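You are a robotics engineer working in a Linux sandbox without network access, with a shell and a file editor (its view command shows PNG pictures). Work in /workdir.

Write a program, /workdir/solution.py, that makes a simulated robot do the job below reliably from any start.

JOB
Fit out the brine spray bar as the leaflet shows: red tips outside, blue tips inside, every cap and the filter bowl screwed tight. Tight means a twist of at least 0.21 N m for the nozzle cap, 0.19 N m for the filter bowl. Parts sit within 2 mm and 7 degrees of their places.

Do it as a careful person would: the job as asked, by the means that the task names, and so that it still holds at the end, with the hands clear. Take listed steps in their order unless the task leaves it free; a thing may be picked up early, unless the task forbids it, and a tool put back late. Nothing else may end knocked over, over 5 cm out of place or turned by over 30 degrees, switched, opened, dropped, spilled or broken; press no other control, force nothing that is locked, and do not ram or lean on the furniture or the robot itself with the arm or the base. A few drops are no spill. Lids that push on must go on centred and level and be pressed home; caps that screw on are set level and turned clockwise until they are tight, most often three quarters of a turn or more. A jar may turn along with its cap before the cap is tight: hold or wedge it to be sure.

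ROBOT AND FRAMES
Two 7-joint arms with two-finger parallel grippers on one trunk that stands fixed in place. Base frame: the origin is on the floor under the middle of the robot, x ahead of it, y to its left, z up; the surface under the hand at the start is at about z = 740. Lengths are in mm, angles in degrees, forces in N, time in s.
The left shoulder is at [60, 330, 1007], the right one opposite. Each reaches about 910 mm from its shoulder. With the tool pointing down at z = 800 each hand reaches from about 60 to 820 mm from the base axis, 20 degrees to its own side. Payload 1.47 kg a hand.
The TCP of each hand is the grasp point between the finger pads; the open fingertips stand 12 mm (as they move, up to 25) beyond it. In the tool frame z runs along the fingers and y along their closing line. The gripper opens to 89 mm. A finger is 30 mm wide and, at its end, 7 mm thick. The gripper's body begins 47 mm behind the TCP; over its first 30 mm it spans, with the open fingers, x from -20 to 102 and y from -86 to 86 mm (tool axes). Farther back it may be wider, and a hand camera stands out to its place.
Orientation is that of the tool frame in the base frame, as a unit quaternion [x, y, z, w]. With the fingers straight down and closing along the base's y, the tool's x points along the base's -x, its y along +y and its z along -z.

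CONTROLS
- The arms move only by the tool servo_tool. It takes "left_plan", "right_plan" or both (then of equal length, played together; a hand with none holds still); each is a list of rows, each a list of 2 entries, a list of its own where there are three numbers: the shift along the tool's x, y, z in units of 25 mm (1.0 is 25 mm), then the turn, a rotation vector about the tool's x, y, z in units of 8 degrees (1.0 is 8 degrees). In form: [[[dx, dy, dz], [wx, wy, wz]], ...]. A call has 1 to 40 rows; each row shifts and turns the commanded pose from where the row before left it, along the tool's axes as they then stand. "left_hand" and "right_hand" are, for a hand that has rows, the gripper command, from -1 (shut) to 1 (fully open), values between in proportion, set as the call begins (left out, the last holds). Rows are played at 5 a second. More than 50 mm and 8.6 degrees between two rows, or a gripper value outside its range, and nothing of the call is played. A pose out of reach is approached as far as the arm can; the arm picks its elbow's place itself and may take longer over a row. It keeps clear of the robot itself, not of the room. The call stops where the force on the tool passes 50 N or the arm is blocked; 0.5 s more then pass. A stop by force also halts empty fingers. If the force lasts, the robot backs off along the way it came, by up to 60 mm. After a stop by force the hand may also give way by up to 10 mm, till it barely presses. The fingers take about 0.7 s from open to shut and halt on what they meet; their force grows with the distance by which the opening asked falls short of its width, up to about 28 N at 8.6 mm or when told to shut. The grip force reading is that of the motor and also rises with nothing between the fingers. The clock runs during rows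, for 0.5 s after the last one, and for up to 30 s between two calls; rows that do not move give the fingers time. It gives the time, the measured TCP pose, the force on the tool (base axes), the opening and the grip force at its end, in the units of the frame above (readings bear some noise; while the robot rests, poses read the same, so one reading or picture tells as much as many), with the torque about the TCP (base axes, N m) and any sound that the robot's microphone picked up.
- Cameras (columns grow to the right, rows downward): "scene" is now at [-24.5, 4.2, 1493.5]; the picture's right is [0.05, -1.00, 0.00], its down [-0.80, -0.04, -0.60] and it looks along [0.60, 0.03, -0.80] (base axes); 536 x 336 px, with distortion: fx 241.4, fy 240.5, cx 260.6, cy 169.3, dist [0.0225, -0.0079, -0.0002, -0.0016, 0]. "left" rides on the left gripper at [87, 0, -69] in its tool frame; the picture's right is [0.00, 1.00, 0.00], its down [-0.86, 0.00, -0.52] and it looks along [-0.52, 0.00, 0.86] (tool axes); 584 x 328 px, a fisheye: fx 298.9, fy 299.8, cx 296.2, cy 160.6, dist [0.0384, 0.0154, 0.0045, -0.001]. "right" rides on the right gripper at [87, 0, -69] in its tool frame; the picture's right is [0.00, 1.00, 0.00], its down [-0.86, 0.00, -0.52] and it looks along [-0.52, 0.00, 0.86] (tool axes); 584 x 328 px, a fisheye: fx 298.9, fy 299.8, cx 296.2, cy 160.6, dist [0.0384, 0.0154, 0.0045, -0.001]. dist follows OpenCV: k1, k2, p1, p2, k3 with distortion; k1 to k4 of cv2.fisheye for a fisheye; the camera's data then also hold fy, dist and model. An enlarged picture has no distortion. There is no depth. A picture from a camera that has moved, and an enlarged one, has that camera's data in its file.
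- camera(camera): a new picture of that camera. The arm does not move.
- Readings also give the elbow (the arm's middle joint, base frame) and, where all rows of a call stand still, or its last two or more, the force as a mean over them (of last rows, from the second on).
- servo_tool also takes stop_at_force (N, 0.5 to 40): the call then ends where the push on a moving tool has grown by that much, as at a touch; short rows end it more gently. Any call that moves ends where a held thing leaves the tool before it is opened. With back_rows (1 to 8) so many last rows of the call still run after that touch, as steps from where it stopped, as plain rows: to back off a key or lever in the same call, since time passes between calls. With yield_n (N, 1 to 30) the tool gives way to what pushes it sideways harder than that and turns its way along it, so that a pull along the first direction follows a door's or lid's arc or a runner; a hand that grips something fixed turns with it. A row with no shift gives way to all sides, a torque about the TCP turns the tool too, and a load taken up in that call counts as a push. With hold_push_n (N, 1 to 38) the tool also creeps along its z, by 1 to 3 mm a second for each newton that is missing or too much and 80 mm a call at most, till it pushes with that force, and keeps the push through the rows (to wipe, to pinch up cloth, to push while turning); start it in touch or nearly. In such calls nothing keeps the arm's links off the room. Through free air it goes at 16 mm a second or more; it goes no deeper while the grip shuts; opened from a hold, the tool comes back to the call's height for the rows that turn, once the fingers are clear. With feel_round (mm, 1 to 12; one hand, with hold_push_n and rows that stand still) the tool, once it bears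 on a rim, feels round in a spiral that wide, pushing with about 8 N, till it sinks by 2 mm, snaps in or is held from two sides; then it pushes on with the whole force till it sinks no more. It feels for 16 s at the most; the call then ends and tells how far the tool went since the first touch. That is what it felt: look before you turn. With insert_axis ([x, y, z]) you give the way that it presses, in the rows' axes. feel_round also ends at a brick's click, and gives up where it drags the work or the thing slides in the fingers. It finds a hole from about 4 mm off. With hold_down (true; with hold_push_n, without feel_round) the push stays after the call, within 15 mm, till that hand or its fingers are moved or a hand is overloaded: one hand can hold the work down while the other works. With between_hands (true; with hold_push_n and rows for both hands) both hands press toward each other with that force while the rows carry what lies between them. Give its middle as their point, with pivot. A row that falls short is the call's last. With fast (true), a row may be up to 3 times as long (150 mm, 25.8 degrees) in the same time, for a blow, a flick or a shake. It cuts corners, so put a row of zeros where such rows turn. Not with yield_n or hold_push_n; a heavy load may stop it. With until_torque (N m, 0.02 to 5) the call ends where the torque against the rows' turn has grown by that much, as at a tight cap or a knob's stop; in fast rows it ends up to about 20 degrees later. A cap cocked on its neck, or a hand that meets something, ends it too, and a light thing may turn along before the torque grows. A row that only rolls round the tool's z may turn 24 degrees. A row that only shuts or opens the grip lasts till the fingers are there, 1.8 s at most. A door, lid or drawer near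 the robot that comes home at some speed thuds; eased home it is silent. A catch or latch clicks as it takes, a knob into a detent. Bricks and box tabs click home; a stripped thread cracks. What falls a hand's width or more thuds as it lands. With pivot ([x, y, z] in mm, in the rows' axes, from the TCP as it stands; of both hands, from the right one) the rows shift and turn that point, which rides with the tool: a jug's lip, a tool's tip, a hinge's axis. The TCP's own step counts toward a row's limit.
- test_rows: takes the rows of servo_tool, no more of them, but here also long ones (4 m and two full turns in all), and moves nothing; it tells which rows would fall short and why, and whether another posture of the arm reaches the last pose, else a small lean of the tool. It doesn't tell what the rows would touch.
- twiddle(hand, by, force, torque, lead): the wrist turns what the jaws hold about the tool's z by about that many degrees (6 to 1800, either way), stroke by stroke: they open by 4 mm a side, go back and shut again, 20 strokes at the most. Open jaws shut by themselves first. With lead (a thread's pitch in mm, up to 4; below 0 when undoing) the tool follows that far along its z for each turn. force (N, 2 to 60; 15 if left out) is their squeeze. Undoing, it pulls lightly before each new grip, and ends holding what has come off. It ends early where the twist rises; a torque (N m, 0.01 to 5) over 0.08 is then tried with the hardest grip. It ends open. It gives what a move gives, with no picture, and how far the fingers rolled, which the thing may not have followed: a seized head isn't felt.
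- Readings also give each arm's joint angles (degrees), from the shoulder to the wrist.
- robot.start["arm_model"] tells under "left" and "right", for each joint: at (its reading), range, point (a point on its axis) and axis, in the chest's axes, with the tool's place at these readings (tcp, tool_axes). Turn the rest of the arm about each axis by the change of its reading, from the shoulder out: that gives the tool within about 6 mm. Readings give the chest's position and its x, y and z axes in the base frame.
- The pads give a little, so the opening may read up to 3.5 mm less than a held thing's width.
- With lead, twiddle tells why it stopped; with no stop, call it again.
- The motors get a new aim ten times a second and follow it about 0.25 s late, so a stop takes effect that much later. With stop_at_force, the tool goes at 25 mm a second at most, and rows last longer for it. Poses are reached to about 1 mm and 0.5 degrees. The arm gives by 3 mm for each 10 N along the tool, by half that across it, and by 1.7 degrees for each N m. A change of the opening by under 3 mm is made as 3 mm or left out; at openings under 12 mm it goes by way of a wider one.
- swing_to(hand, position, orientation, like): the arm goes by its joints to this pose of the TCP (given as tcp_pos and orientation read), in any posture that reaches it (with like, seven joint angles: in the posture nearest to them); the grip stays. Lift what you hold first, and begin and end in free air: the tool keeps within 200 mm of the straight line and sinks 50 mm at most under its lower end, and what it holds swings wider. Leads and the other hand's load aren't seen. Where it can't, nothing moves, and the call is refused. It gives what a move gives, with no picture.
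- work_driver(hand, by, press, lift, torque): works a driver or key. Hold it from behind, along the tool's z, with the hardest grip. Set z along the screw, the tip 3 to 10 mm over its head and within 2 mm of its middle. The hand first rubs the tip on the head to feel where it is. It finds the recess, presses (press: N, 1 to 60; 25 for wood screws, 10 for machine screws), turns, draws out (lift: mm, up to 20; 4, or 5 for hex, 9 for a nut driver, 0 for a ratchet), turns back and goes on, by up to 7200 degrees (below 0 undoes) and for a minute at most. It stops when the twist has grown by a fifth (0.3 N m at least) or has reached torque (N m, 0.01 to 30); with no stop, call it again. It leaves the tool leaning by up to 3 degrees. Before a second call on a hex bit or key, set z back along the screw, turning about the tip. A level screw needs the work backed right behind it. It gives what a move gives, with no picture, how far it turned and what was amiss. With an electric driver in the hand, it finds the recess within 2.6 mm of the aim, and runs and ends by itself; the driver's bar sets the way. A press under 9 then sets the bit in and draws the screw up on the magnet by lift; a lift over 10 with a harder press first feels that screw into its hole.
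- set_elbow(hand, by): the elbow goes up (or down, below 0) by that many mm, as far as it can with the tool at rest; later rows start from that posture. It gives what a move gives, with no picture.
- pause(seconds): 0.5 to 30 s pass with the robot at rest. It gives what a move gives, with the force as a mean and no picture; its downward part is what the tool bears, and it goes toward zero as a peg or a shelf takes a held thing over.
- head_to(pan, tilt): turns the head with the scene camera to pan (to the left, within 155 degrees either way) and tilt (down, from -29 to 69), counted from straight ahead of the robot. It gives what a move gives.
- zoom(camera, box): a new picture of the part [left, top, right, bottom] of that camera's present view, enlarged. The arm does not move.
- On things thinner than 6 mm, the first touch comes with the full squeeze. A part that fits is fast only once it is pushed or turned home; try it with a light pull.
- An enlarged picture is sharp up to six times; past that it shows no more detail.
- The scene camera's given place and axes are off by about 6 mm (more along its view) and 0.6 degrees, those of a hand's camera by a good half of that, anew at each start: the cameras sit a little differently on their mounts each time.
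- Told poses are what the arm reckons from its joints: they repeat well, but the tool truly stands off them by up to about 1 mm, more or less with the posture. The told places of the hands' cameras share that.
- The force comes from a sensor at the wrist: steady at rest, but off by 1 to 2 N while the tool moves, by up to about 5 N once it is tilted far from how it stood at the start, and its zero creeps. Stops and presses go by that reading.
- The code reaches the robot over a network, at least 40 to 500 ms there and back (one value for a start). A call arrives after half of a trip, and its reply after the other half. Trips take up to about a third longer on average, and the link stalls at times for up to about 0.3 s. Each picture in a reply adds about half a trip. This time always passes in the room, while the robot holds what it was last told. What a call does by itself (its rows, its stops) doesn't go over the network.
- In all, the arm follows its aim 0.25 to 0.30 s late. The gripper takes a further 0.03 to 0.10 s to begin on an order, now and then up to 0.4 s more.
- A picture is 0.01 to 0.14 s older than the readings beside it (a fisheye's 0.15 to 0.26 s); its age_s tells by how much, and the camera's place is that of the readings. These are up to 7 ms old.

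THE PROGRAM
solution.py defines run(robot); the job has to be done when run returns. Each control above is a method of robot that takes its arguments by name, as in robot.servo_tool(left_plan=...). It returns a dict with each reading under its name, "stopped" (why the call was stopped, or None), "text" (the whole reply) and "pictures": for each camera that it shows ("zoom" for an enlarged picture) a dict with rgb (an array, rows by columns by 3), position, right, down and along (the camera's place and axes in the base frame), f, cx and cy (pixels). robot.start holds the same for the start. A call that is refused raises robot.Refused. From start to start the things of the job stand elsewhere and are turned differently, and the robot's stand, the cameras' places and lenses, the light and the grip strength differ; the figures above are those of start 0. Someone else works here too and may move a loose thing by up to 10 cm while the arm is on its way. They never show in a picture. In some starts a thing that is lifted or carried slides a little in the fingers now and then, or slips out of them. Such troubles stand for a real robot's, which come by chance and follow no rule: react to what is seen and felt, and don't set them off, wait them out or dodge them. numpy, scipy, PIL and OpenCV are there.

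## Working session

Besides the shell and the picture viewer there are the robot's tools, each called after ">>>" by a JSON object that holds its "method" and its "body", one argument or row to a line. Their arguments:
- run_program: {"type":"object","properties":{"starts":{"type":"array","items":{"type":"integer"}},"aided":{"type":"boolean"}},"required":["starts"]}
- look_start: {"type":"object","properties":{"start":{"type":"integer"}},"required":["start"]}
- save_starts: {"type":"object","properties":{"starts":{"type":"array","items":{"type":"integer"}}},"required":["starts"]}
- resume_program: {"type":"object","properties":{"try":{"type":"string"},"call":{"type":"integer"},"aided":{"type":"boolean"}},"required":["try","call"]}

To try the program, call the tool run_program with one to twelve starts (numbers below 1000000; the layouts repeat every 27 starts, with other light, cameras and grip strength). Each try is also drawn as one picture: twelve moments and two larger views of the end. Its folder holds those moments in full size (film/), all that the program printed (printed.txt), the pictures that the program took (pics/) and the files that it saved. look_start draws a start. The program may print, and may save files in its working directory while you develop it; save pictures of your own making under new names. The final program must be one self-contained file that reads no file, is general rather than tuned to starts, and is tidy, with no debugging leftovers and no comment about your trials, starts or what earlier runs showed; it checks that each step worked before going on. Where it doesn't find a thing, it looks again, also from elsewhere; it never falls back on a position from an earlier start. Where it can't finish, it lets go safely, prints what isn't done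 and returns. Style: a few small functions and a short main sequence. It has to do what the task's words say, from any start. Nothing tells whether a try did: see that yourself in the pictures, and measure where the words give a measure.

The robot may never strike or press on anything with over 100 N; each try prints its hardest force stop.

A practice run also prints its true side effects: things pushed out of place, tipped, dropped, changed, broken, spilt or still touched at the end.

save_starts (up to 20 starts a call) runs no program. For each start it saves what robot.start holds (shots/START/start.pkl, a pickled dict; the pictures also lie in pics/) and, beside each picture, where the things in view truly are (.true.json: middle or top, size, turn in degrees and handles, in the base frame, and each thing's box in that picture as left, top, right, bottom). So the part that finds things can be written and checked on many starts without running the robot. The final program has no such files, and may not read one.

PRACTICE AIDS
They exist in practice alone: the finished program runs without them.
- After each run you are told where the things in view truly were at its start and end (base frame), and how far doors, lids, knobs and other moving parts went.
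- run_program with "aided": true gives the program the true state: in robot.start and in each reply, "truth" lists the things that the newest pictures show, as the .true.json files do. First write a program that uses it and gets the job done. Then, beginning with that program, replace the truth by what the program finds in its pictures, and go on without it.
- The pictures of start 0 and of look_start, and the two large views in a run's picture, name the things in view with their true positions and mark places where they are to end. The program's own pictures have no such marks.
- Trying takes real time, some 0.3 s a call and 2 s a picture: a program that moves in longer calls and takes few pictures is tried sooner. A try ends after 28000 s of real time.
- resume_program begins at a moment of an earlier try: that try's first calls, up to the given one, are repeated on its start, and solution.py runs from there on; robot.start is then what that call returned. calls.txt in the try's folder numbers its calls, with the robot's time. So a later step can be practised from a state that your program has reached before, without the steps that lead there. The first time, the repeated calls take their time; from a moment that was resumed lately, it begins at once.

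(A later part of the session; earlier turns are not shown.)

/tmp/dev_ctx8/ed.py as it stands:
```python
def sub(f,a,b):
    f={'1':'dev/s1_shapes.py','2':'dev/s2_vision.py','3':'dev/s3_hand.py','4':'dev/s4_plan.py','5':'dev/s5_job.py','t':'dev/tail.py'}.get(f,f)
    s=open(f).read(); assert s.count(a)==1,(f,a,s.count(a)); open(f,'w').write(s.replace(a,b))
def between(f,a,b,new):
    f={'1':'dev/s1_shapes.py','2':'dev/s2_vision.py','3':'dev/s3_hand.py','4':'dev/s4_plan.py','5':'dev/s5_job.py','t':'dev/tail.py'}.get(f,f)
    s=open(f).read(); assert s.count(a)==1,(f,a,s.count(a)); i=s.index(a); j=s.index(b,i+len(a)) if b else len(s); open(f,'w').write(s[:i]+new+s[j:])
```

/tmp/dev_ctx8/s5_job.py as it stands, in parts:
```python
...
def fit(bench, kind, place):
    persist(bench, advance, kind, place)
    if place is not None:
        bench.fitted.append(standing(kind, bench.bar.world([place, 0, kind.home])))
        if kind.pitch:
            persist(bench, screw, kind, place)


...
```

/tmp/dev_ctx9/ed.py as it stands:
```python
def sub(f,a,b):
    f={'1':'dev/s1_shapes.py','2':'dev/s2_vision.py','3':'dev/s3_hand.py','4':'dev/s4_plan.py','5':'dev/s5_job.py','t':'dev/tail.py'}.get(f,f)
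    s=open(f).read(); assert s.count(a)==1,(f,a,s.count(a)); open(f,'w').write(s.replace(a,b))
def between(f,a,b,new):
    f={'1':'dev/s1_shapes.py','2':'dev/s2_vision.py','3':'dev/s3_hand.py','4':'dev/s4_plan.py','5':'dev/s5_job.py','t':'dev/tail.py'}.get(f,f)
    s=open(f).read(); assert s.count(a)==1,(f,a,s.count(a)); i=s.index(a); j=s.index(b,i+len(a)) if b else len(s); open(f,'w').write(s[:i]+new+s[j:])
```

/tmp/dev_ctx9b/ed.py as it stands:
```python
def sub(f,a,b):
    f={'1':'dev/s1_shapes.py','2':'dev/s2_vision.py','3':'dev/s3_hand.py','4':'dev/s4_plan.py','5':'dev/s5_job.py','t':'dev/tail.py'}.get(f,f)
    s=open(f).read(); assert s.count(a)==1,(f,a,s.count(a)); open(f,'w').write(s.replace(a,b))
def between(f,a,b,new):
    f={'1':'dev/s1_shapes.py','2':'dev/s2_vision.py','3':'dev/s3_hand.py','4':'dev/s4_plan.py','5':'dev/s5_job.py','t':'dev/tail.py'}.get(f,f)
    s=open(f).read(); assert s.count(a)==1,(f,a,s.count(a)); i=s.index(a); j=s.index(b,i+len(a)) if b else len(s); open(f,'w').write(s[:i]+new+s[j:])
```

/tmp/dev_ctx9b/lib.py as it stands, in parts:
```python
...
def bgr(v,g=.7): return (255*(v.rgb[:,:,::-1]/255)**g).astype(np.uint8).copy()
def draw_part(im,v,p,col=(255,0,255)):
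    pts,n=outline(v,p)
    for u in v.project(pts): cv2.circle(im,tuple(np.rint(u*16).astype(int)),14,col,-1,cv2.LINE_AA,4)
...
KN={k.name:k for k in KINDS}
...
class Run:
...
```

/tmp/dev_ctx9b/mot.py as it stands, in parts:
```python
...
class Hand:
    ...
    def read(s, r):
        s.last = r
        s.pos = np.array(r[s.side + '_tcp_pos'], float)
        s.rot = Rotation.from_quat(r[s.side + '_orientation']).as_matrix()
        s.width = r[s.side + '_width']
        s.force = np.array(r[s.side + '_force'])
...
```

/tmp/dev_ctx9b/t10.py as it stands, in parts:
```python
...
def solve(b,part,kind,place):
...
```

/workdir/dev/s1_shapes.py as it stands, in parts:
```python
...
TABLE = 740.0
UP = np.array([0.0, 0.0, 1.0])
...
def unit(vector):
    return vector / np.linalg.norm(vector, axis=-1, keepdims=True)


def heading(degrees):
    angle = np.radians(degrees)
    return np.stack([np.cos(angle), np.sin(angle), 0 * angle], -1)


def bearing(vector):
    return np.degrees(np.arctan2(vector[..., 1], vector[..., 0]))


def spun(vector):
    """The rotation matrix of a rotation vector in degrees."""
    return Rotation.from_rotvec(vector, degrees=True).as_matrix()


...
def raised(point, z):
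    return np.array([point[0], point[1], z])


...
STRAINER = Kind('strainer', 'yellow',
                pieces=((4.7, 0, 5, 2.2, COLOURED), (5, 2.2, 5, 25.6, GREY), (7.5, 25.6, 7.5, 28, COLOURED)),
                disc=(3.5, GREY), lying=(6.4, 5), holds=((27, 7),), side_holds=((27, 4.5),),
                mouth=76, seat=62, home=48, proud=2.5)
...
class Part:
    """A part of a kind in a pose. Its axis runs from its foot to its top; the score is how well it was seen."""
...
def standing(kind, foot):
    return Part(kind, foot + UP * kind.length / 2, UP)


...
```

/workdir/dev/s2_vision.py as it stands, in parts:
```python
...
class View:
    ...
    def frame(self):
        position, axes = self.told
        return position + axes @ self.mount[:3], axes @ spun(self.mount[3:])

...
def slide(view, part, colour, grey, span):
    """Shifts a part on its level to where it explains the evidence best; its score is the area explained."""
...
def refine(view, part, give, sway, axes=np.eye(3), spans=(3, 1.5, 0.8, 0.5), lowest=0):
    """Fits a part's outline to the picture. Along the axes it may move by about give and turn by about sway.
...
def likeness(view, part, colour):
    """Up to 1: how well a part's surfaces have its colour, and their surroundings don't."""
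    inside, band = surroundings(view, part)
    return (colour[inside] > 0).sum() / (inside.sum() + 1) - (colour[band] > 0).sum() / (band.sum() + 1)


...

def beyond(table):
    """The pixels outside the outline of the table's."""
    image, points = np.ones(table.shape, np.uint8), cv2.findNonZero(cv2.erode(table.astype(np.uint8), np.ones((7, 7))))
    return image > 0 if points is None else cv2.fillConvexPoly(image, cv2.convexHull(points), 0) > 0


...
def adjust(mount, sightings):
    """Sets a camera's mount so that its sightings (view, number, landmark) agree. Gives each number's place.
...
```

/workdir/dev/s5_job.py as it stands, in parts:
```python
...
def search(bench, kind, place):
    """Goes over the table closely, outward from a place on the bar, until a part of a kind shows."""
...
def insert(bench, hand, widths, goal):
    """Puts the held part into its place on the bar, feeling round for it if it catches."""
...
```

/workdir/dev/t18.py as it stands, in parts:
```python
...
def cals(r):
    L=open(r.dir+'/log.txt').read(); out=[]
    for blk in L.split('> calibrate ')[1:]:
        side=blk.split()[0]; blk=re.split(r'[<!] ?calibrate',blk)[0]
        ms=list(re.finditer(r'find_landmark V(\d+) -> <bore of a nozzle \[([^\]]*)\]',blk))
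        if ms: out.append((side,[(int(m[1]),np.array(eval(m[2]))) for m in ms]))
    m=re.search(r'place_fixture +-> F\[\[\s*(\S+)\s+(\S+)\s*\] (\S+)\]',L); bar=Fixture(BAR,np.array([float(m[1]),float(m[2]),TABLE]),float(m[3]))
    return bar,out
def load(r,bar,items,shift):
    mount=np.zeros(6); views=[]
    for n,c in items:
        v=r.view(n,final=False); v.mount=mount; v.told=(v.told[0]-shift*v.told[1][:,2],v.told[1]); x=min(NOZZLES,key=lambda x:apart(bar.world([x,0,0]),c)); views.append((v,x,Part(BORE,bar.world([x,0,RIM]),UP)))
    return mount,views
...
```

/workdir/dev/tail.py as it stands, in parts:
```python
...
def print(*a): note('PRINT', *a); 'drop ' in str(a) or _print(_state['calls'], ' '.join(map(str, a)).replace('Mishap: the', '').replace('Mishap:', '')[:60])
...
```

View /workdir/v/a.png

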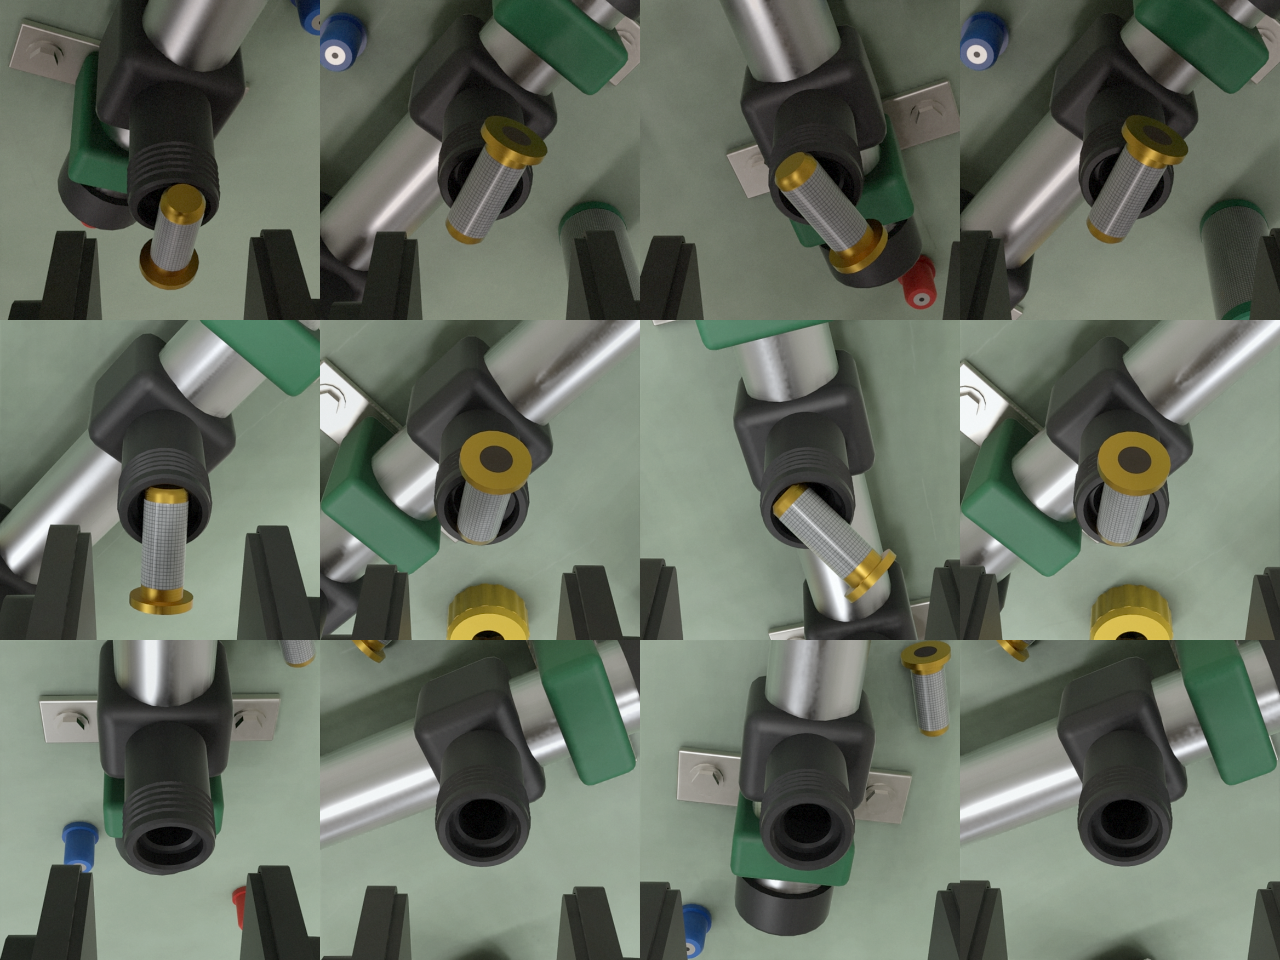

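```bash
cd /workdir && python3 - <<'EOF'
import sys; sys.path.insert(0,'dev')
from ed import *
sub('2','def beyond(table):','''def find_askew(views, part):
    """A part in any pose near where it should stand, by the crossing of its lines of sight in two views."""
    evidence = [(view.evidence(part.kind.colour), view.evidence('grey')) for view in views]
    eyes, guesses = np.array([view.frame()[0] for view in views]), []
    for tilt, direction in [(0, 0), *product((25, 50, 75), range(0, 360, 30))]:
        guess = replace(part, axis=spun(tilt * heading(direction)) @ UP)
        fits = [slide(view, guess, *images, 25) for view, images in zip(views, evidence)]
        across = [np.eye(3) - np.outer(ray, ray) for ray in unit([fit.middle for fit in fits] - eyes)]
        middle = np.linalg.solve(sum(across) + 1e-3 * np.eye(3), sum(map(np.dot, across, eyes - part.middle)))
        guesses.append(replace(guess, middle=part.middle + middle, score=sum(fit.score for fit in fits)))
    fits = sorted(guesses, key=lambda guess: -guess.score)[:5]
    for view in 2 * views:
        fits = [refine(view, fit, (1, 1, 1), (8, 8, 8)) for fit in fits]
    return max(fits, key=lambda fit: fit.score)


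def beyond(table):''')
EOF
cat > /tmp/v2.py <<'EOF'
import sys; sys.path.insert(0,'dev')
from lib import *
from t18 import cals,load
ims=[]
for name,ns,x in (('038_start33',(527,530),335),('038_start33',(536,538),335),('038_start34',(210,213),255),('038_start34',(218,220),255),('038_start34',(362,365),335),('038_start34',(371,374),335)):
    r=Run(name); bar,cs=cals(r); mount,views=load(r,bar,dict(cs)['right'],0); pl=adjust(mount,views)
    vs=[r.view(n) for n in ns]
    for v in vs: v.mount=mount
    t=time.time(); p=find_askew(vs,standing(STRAINER,raised(pl[x],TABLE+62)))
    print(ns,p.middle-raised(pl[x],0),p.tilt,bearing(p.axis),p.score,[likeness(v,p,v.evidence('yellow')) for v in vs],time.time()-t)
    for v in vs:
        im=bgr(v); draw_part(im,v,p); ims.append(cv2.resize(im,(320,320),interpolation=cv2.INTER_AREA))
cv2.imwrite('v/a.png',np.vstack([np.hstack(ims[i:i+4]) for i in range(0,12,4)]))
EOF
rm -f v/a.png; python3 /tmp/v2.py
```

```text
(527, 530) [  0.62  -1.94 821.39] 90.40529244187793 -74.82443336974197 0.9681528662420382 [np.float64(0.5398970227381666), np.float64(0.9519746800605476)] 0.9059326648712158
(536, 538) [  0.41  -2.42 821.67] 90.39525147046493 -74.83115415764306 0.9681528662420382 [np.float64(0.6497142802036778), np.float64(0.954291172056215)] 1.032548427581787
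(210, 213) [  3.47  -4.51 822.23] 65.83940950848479 -52.737293404322244 0.9932432432432432 [np.float64(0.726821485552207), np.float64(0.9363094092745815)] 0.9538412094116211
(218, 220) [  2.85  -4.02 821.19] 66.20121155263388 -52.874986065107606 1.0 [np.float64(0.4667482554338008), np.float64(0.9442993907745866)] 0.9322700500488281
(362, 365) [ 15.77  17.43 798.88] 63.48668111875582 -179.05362383996209 0.3925619834710744 [np.float64(0.0), np.float64(0.0)] 0.8557956218719482
(371, 374) [  2.56  18.69 791.72] 80.90811200861067 -78.88491007398504 0.0379746835443038 [np.float64(0.0), np.float64(0.0)] 0.7692735195159912
```

View /workdir/v/a.png

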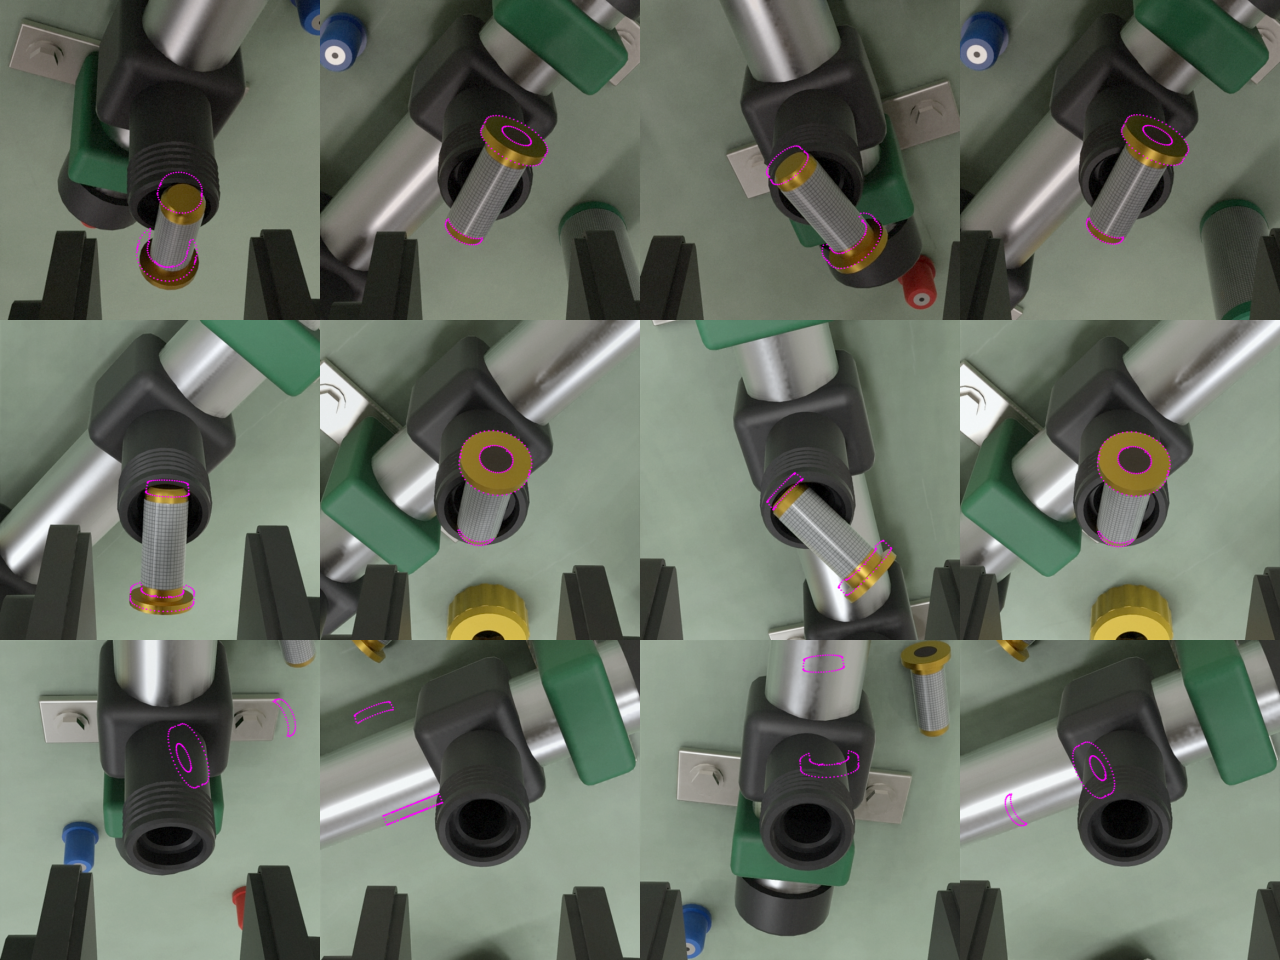

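```bash
cd /workdir && python3 - <<'EOF'
import sys; sys.path.insert(0,'dev')
from ed import *
sub('2','def find_askew(views, part):','def find_askew(views, part, lowest):')
sub('2','fits = [refine(view, fit, (1, 1, 1), (8, 8, 8)) for fit in fits]','fits = [refine(view, fit, (0.6, 0.6, 0.6), (8, 8, 8), lowest=lowest) for fit in fits]')
EOF
cat > /tmp/v3.py <<'EOF'
import sys,re; sys.path.insert(0,'dev')
from lib import *
ims=[]
for f in sorted(glob.glob('/workdir/runs/0[23]*/log.txt')):
    L=open(f).read().split('\n'); r=None
    for i,l in enumerate(L):
        m=re.search(r'inspect (left|right) (.+) (\d+) -> False',l)
        if not m or 'refine' not in L[i-1]: continue
        mm=re.search(r'refine V(\d+) <[a-z ]+ \[([^\]]*)\].*-> <[a-z ]+ \[([^\]]*)\] t(\S+) b(\S+) s([\d.]+)',L[i-1])
        ns=[]
        for j in range(i-1,i-9,-1):
            k=re.search(r'refine V(\d+)',L[j])
            if k and int(k[1]) not in ns: ns.append(int(k[1]))
            if 'inspect' in L[j]: break
        if len(ns)<2: continue
        try: r=r or Run(f.split('/')[-2]); vs=[r.view(n) for n in ns[:2][::-1]]
        except Exception as e: continue
        kind=KN[m[2]]; p0=Part(kind,np.array(eval(mm[2])),UP); lowest=0 if kind.pitch else TABLE+kind.mouth-1
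        old=refine(vs[1],p0,(2,2,4),(12,12,12),spans=(8,4,2,1,.5,.5),lowest=lowest); new=find_askew(vs,p0,lowest)
        def d(p):
            a=likeness(vs[1],p,vs[1].evidence(kind.colour)); a0=likeness(vs[0],p,vs[0].evidence(kind.colour)); return f"{(p.middle-p0.middle).round(1).tolist()} t{p.tilt:.0f} s{p.score:.2f} a{a0:.2f},{a:.2f} {'SEEN' if a>.25 and a+p.score>1 else '-'}",a>.25 and a+p.score>1
        (so,o),(sn,n)=d(old),d(new)
        if o or n:
            print(f.split('/')[-2],ns[:2],kind.name,'| old',so,'| new',sn,flush=True)
            for v in vs:
                im=bgr(v); draw_part(im,v,old,(0,255,255)); draw_part(im,v,new); ims.append(cv2.resize(im,(240,240),interpolation=cv2.INTER_AREA))
ims=ims[:36]; ims+=[ims[0]*0]*(-len(ims)%6)
cv2.imwrite('v/a.png',np.vstack([np.hstack(ims[i:i+6]) for i in range(0,len(ims),6)]))
EOF
rm -f v/a.png; time python3 /tmp/v3.py
```

```text
036_start44 [149, 147] strainer | old [-1.0, 0.1, 1.0] t34 s0.00 a0.00,-0.11 - | new [3.7, 27.3, 0.3] t49 s0.85 a0.00,0.52 SEEN
037_start33 [197, 193] strainer | old [-0.0, -0.4, -1.9] t2 s1.00 a0.78,0.85 SEEN | new [-1.8, 19.6, -24.5] t50 s0.00 a0.00,0.00 -
037_start33 [204, 202] strainer | old [0.2, 0.6, -1.3] t1 s1.00 a0.65,0.87 SEEN | new [-0.1, 19.5, -15.5] t50 s0.00 a0.00,0.23 -
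037_start33 [388, 385] strainer | old [0.5, 0.8, 0.0] t1 s1.00 a0.80,0.82 SEEN | new [-0.4, 22.8, -19.3] t75 s0.00 a-0.06,0.00 -
037_start33 [395, 393] strainer | old [1.2, 0.1, -0.3] t1 s1.00 a0.76,0.87 SEEN | new [0.7, 21.1, -15.4] t50 s0.00 a0.00,0.39 -
037_start33 [469, 467] strainer | old [0.6, 1.0, -0.1] t1 s1.00 a0.86,0.82 SEEN | new [-0.3, 21.6, -15.8] t50 s0.00 a0.43,0.00 -
037_start33 [546, 544] strainer | old [1.1, 0.2, -0.4] t1 s1.00 a0.80,0.86 SEEN | new [-0.0, 21.4, -15.6] t50 s0.00 a0.00,0.41 -
037_start33 [622, 620] strainer | old [0.6, 1.1, -0.2] t1 s1.00 a0.86,0.82 SEEN | new [0.8, 21.3, -15.0] t50 s0.00 a0.39,0.00 -
037_start33 [699, 697] strainer | old [1.1, -0.0, -0.4] t1 s1.00 a0.79,0.87 SEEN | new [-0.2, 21.5, -15.8] t50 s0.00 a0.00,0.44 -
037_start33 [776, 774] strainer | old [0.7, 0.9, -0.1] t1 s1.00 a0.86,0.82 SEEN | new [0.3, 21.5, -15.4] t50 s0.00 a0.42,0.00 -
037_start33 [855, 853] strainer | old [1.3, 0.1, -0.5] t1 s1.00 a0.76,0.87 SEEN | new [0.9, 21.2, -14.9] t50 s0.00 a0.00,0.38 -
037_start33 [935, 932] strainer | old [0.6, 1.4, -0.5] t1 s1.00 a0.83,0.82 SEEN | new [0.7, 21.2, -15.5] t50 s0.00 a0.39,0.00 -
037_start33 [1015, 1012] strainer | old [1.1, 0.1, -0.5] t1 s1.00 a0.21,0.87 SEEN | new [1.6, 20.7, -14.5] t50 s0.00 a0.00,0.33 -
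037_start33 [1089, 1087] strainer | old [0.6, 1.0, -0.1] t1 s1.00 a0.85,0.82 SEEN | new [-0.2, 21.5, -16.1] t50 s0.00 a0.43,0.00 -
037_start33 [1167, 1165] strainer | old [1.1, 0.3, -0.2] t1 s1.00 a0.76,0.87 SEEN | new [-0.2, 21.8, -15.3] t50 s0.00 a0.00,0.43 -
037_start33 [1232, 1229] strainer | old [1.0, 0.1, -0.3] t1 s1.00 a0.79,0.86 SEEN | new [0.3, 21.4, -15.1] t50 s0.00 a0.00,0.39 -
037_start33 [1265, 1263] strainer | old [1.1, 0.1, -0.4] t1 s1.00 a0.78,0.87 SEEN | new [0.8, 21.1, -15.3] t50 s0.00 a0.00,0.38 -
037_start33 [1341, 1339] strainer | old [0.7, 1.0, 0.0] t1 s1.00 a0.86,0.82 SEEN | new [0.9, 21.1, -14.9] t50 s0.00 a0.38,0.00 -
037_start33 [1421, 1419] strainer | old [1.1, 0.1, -0.3] t1 s1.00 a0.79,0.87 SEEN | new [0.7, 21.1, -15.1] t50 s0.00 a0.00,0.37 -
038_start33 [530, 527] strainer | old [11.8, 17.2, 12.3] t101 s0.00 a0.02,-0.01 - | new [2.0, -1.7, 18.2] t83 s0.65 a0.50,0.82 SEEN
038_start33 [538, 536] strainer | old [24.6, 22.8, -8.4] t140 s0.00 a0.00,0.00 - | new [2.4, -2.9, 19.1] t85 s0.59 a0.72,0.79 SEEN
038_start33 [613, 611] strainer | old [14.2, 25.9, 3.9] t140 s0.00 a0.00,0.00 - | new [1.8, -2.1, 18.6] t80 s0.65 a0.52,0.64 SEEN
038_start33 [688, 686] strainer | old [4.7, -2.3, -14.5] t79 s0.00 a-0.14,-0.02 - | new [2.1, -3.6, 19.8] t93 s0.62 a0.58,0.71 SEEN
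038_start33 [763, 761] strainer | old [20.3, 18.4, -16.4] t123 s0.00 a0.00,0.00 - | new [2.3, -2.7, 19.3] t85 s0.61 a0.70,0.79 SEEN
038_start33 [838, 836] strainer | old [2.9, -10.7, -47.2] t73 s0.00 a0.00,0.20 - | new [1.6, -2.9, 19.2] t89 s0.38 a0.58,0.66 SEEN
038_start33 [912, 910] strainer | old [0.1, 13.1, 1.8] t59 s0.00 a0.12,-0.00 - | new [0.9, -3.4, 19.6] t82 s0.43 a0.75,0.75 SEEN
038_start33 [987, 985] strainer | old [5.8, -5.7, -10.0] t47 s0.00 a0.40,0.28 - | new [2.4, -3.3, 20.4] t92 s0.57 a0.61,0.72 SEEN
038_start33 [1136, 1134] strainer | old [1.4, -1.5, -7.4] t45 s0.00 a0.03,0.17 - | new [1.9, -4.2, 19.8] t71 s0.60 a0.56,0.81 SEEN
038_start33 [1211, 1209] strainer | old [13.6, 12.6, -22.7] t99 s0.00 a0.00,-0.08 - | new [2.0, -2.1, 18.9] t82 s0.62 a0.66,0.81 SEEN
038_start33 [1285, 1283] strainer | old [3.2, -11.8, -51.4] t79 s0.00 a-0.00,0.02 - | new [1.6, -2.9, 19.1] t88 s0.37 a0.60,0.67 SEEN
038_start33 [1360, 1358] strainer | old [1.1, 11.0, 0.7] t48 s0.00 a0.10,0.02 - | new [0.9, -3.2, 19.5] t81 s0.41 a0.75,0.75 SEEN
038_start33 [1435, 1433] strainer | old [8.6, -7.6, -6.4] t52 s0.00 a0.42,0.20 - | new [2.1, -3.0, 19.5] t97 s0.55 a0.54,0.80 SEEN
038_start33 [1510, 1508] strainer | old [14.6, 26.7, 4.1] t144 s0.00 a0.00,0.00 - | new [1.9, -2.9, 18.7] t84 s0.54 a0.60,0.62 SEEN
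038_start33 [1584, 1582] strainer | old [5.7, -3.8, -13.2] t77 s0.00 a-0.13,-0.04 - | new [1.7, -4.4, 19.8] t71 s0.58 a0.57,0.81 SEEN
038_start34 [213, 210] strainer | old [1.2, 0.8, -10.4] t41 s0.00 a-0.08,-0.10 - | new [3.3, -3.5, 20.3] t73 s0.73 a0.60,0.86 SEEN
038_start34 [220, 218] strainer | old [1.3, -0.1, -13.9] t57 s0.00 a-0.02,-0.03 - | new [4.5, -4.5, 19.3] t63 s0.69 a0.67,0.82 SEEN
038_start34 [500, 497] strainer | old [4.3, -0.7, -11.9] t65 s0.00 a0.00,0.00 - | new [2.0, 32.8, -0.9] t21 s0.62 a0.00,0.72 SEEN
038_start34 [508, 506] strainer | old [1.0, -2.1, -13.4] t68 s0.00 a-0.00,0.00 - | new [-0.5, 7.6, 30.3] t2 s0.52 a0.75,0.85 SEEN
038_start34 [581, 579] strainer | old [1.4, -0.2, -2.1] t14 s0.00 a-0.09,0.00 - | new [-0.6, 7.5, 30.6] t2 s0.51 a0.73,0.83 SEEN
038_start34 [622, 620] strainer | old [0.0, 0.0, 0.0] t0 s0.00 a0.04,0.00 - | new [-0.7, 7.9, 30.5] t2 s0.48 a0.70,0.78 SEEN
038_start34 [660, 657] strainer | old [-2.2, 1.3, 3.1] t17 s0.00 a0.00,-0.01 - | new [3.2, 8.4, 31.4] t11 s0.54 a0.71,0.84 SEEN
038_start34 [700, 698] strainer | old [-1.4, -4.9, -0.3] t38 s0.00 a-0.11,0.00 - | new [-0.9, 7.7, 30.6] t2 s0.52 a0.75,0.83 SEEN
038_start34 [775, 773] strainer | old [-1.5, -9.2, -17.2] t92 s0.00 a-0.09,0.00 - | new [-0.7, 7.6, 30.7] t2 s0.46 a0.70,0.77 SEEN
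038_start34 [845, 843] strainer | old [-1.4, -0.8, -5.4] t25 s0.00 a-0.01,0.00 - | new [-0.5, 7.8, 30.4] t2 s0.55 a0.76,0.85 SEEN
038_start34 [883, 881] strainer | old [7.2, -7.0, 15.6] t83 s0.00 a0.00,-0.13 - | new [-1.2, 7.6, 30.5] t2 s0.54 a0.76,0.78 SEEN
038_start34 [922, 920] strainer | old [-0.8, -5.8, -19.1] t78 s0.00 a-0.03,0.00 - | new [-0.8, 7.5, 30.7] t2 s0.45 a0.70,0.77 SEEN
038_start34 [992, 990] strainer | old [-2.1, 1.1, 3.4] t15 s0.00 a0.00,0.01 - | new [-0.8, 7.7, 30.4] t3 s0.51 a0.81,0.77 SEEN
038_start34 [1064, 1062] strainer | old [1.2, 1.4, -0.0] t19 s0.00 a-0.11,0.00 - | new [-0.9, 7.5, 30.6] t2 s0.45 a0.72,0.82 SEEN
038_start34 [1101, 1098] strainer | old [0.7, -0.9, 19.1] t64 s0.00 a0.06,-0.12 - | new [-1.1, 7.3, 30.9] t3 s0.53 a0.71,0.76 SEEN
real	1m31.034s
user	1m30.266s
sys	0m3.932s
```

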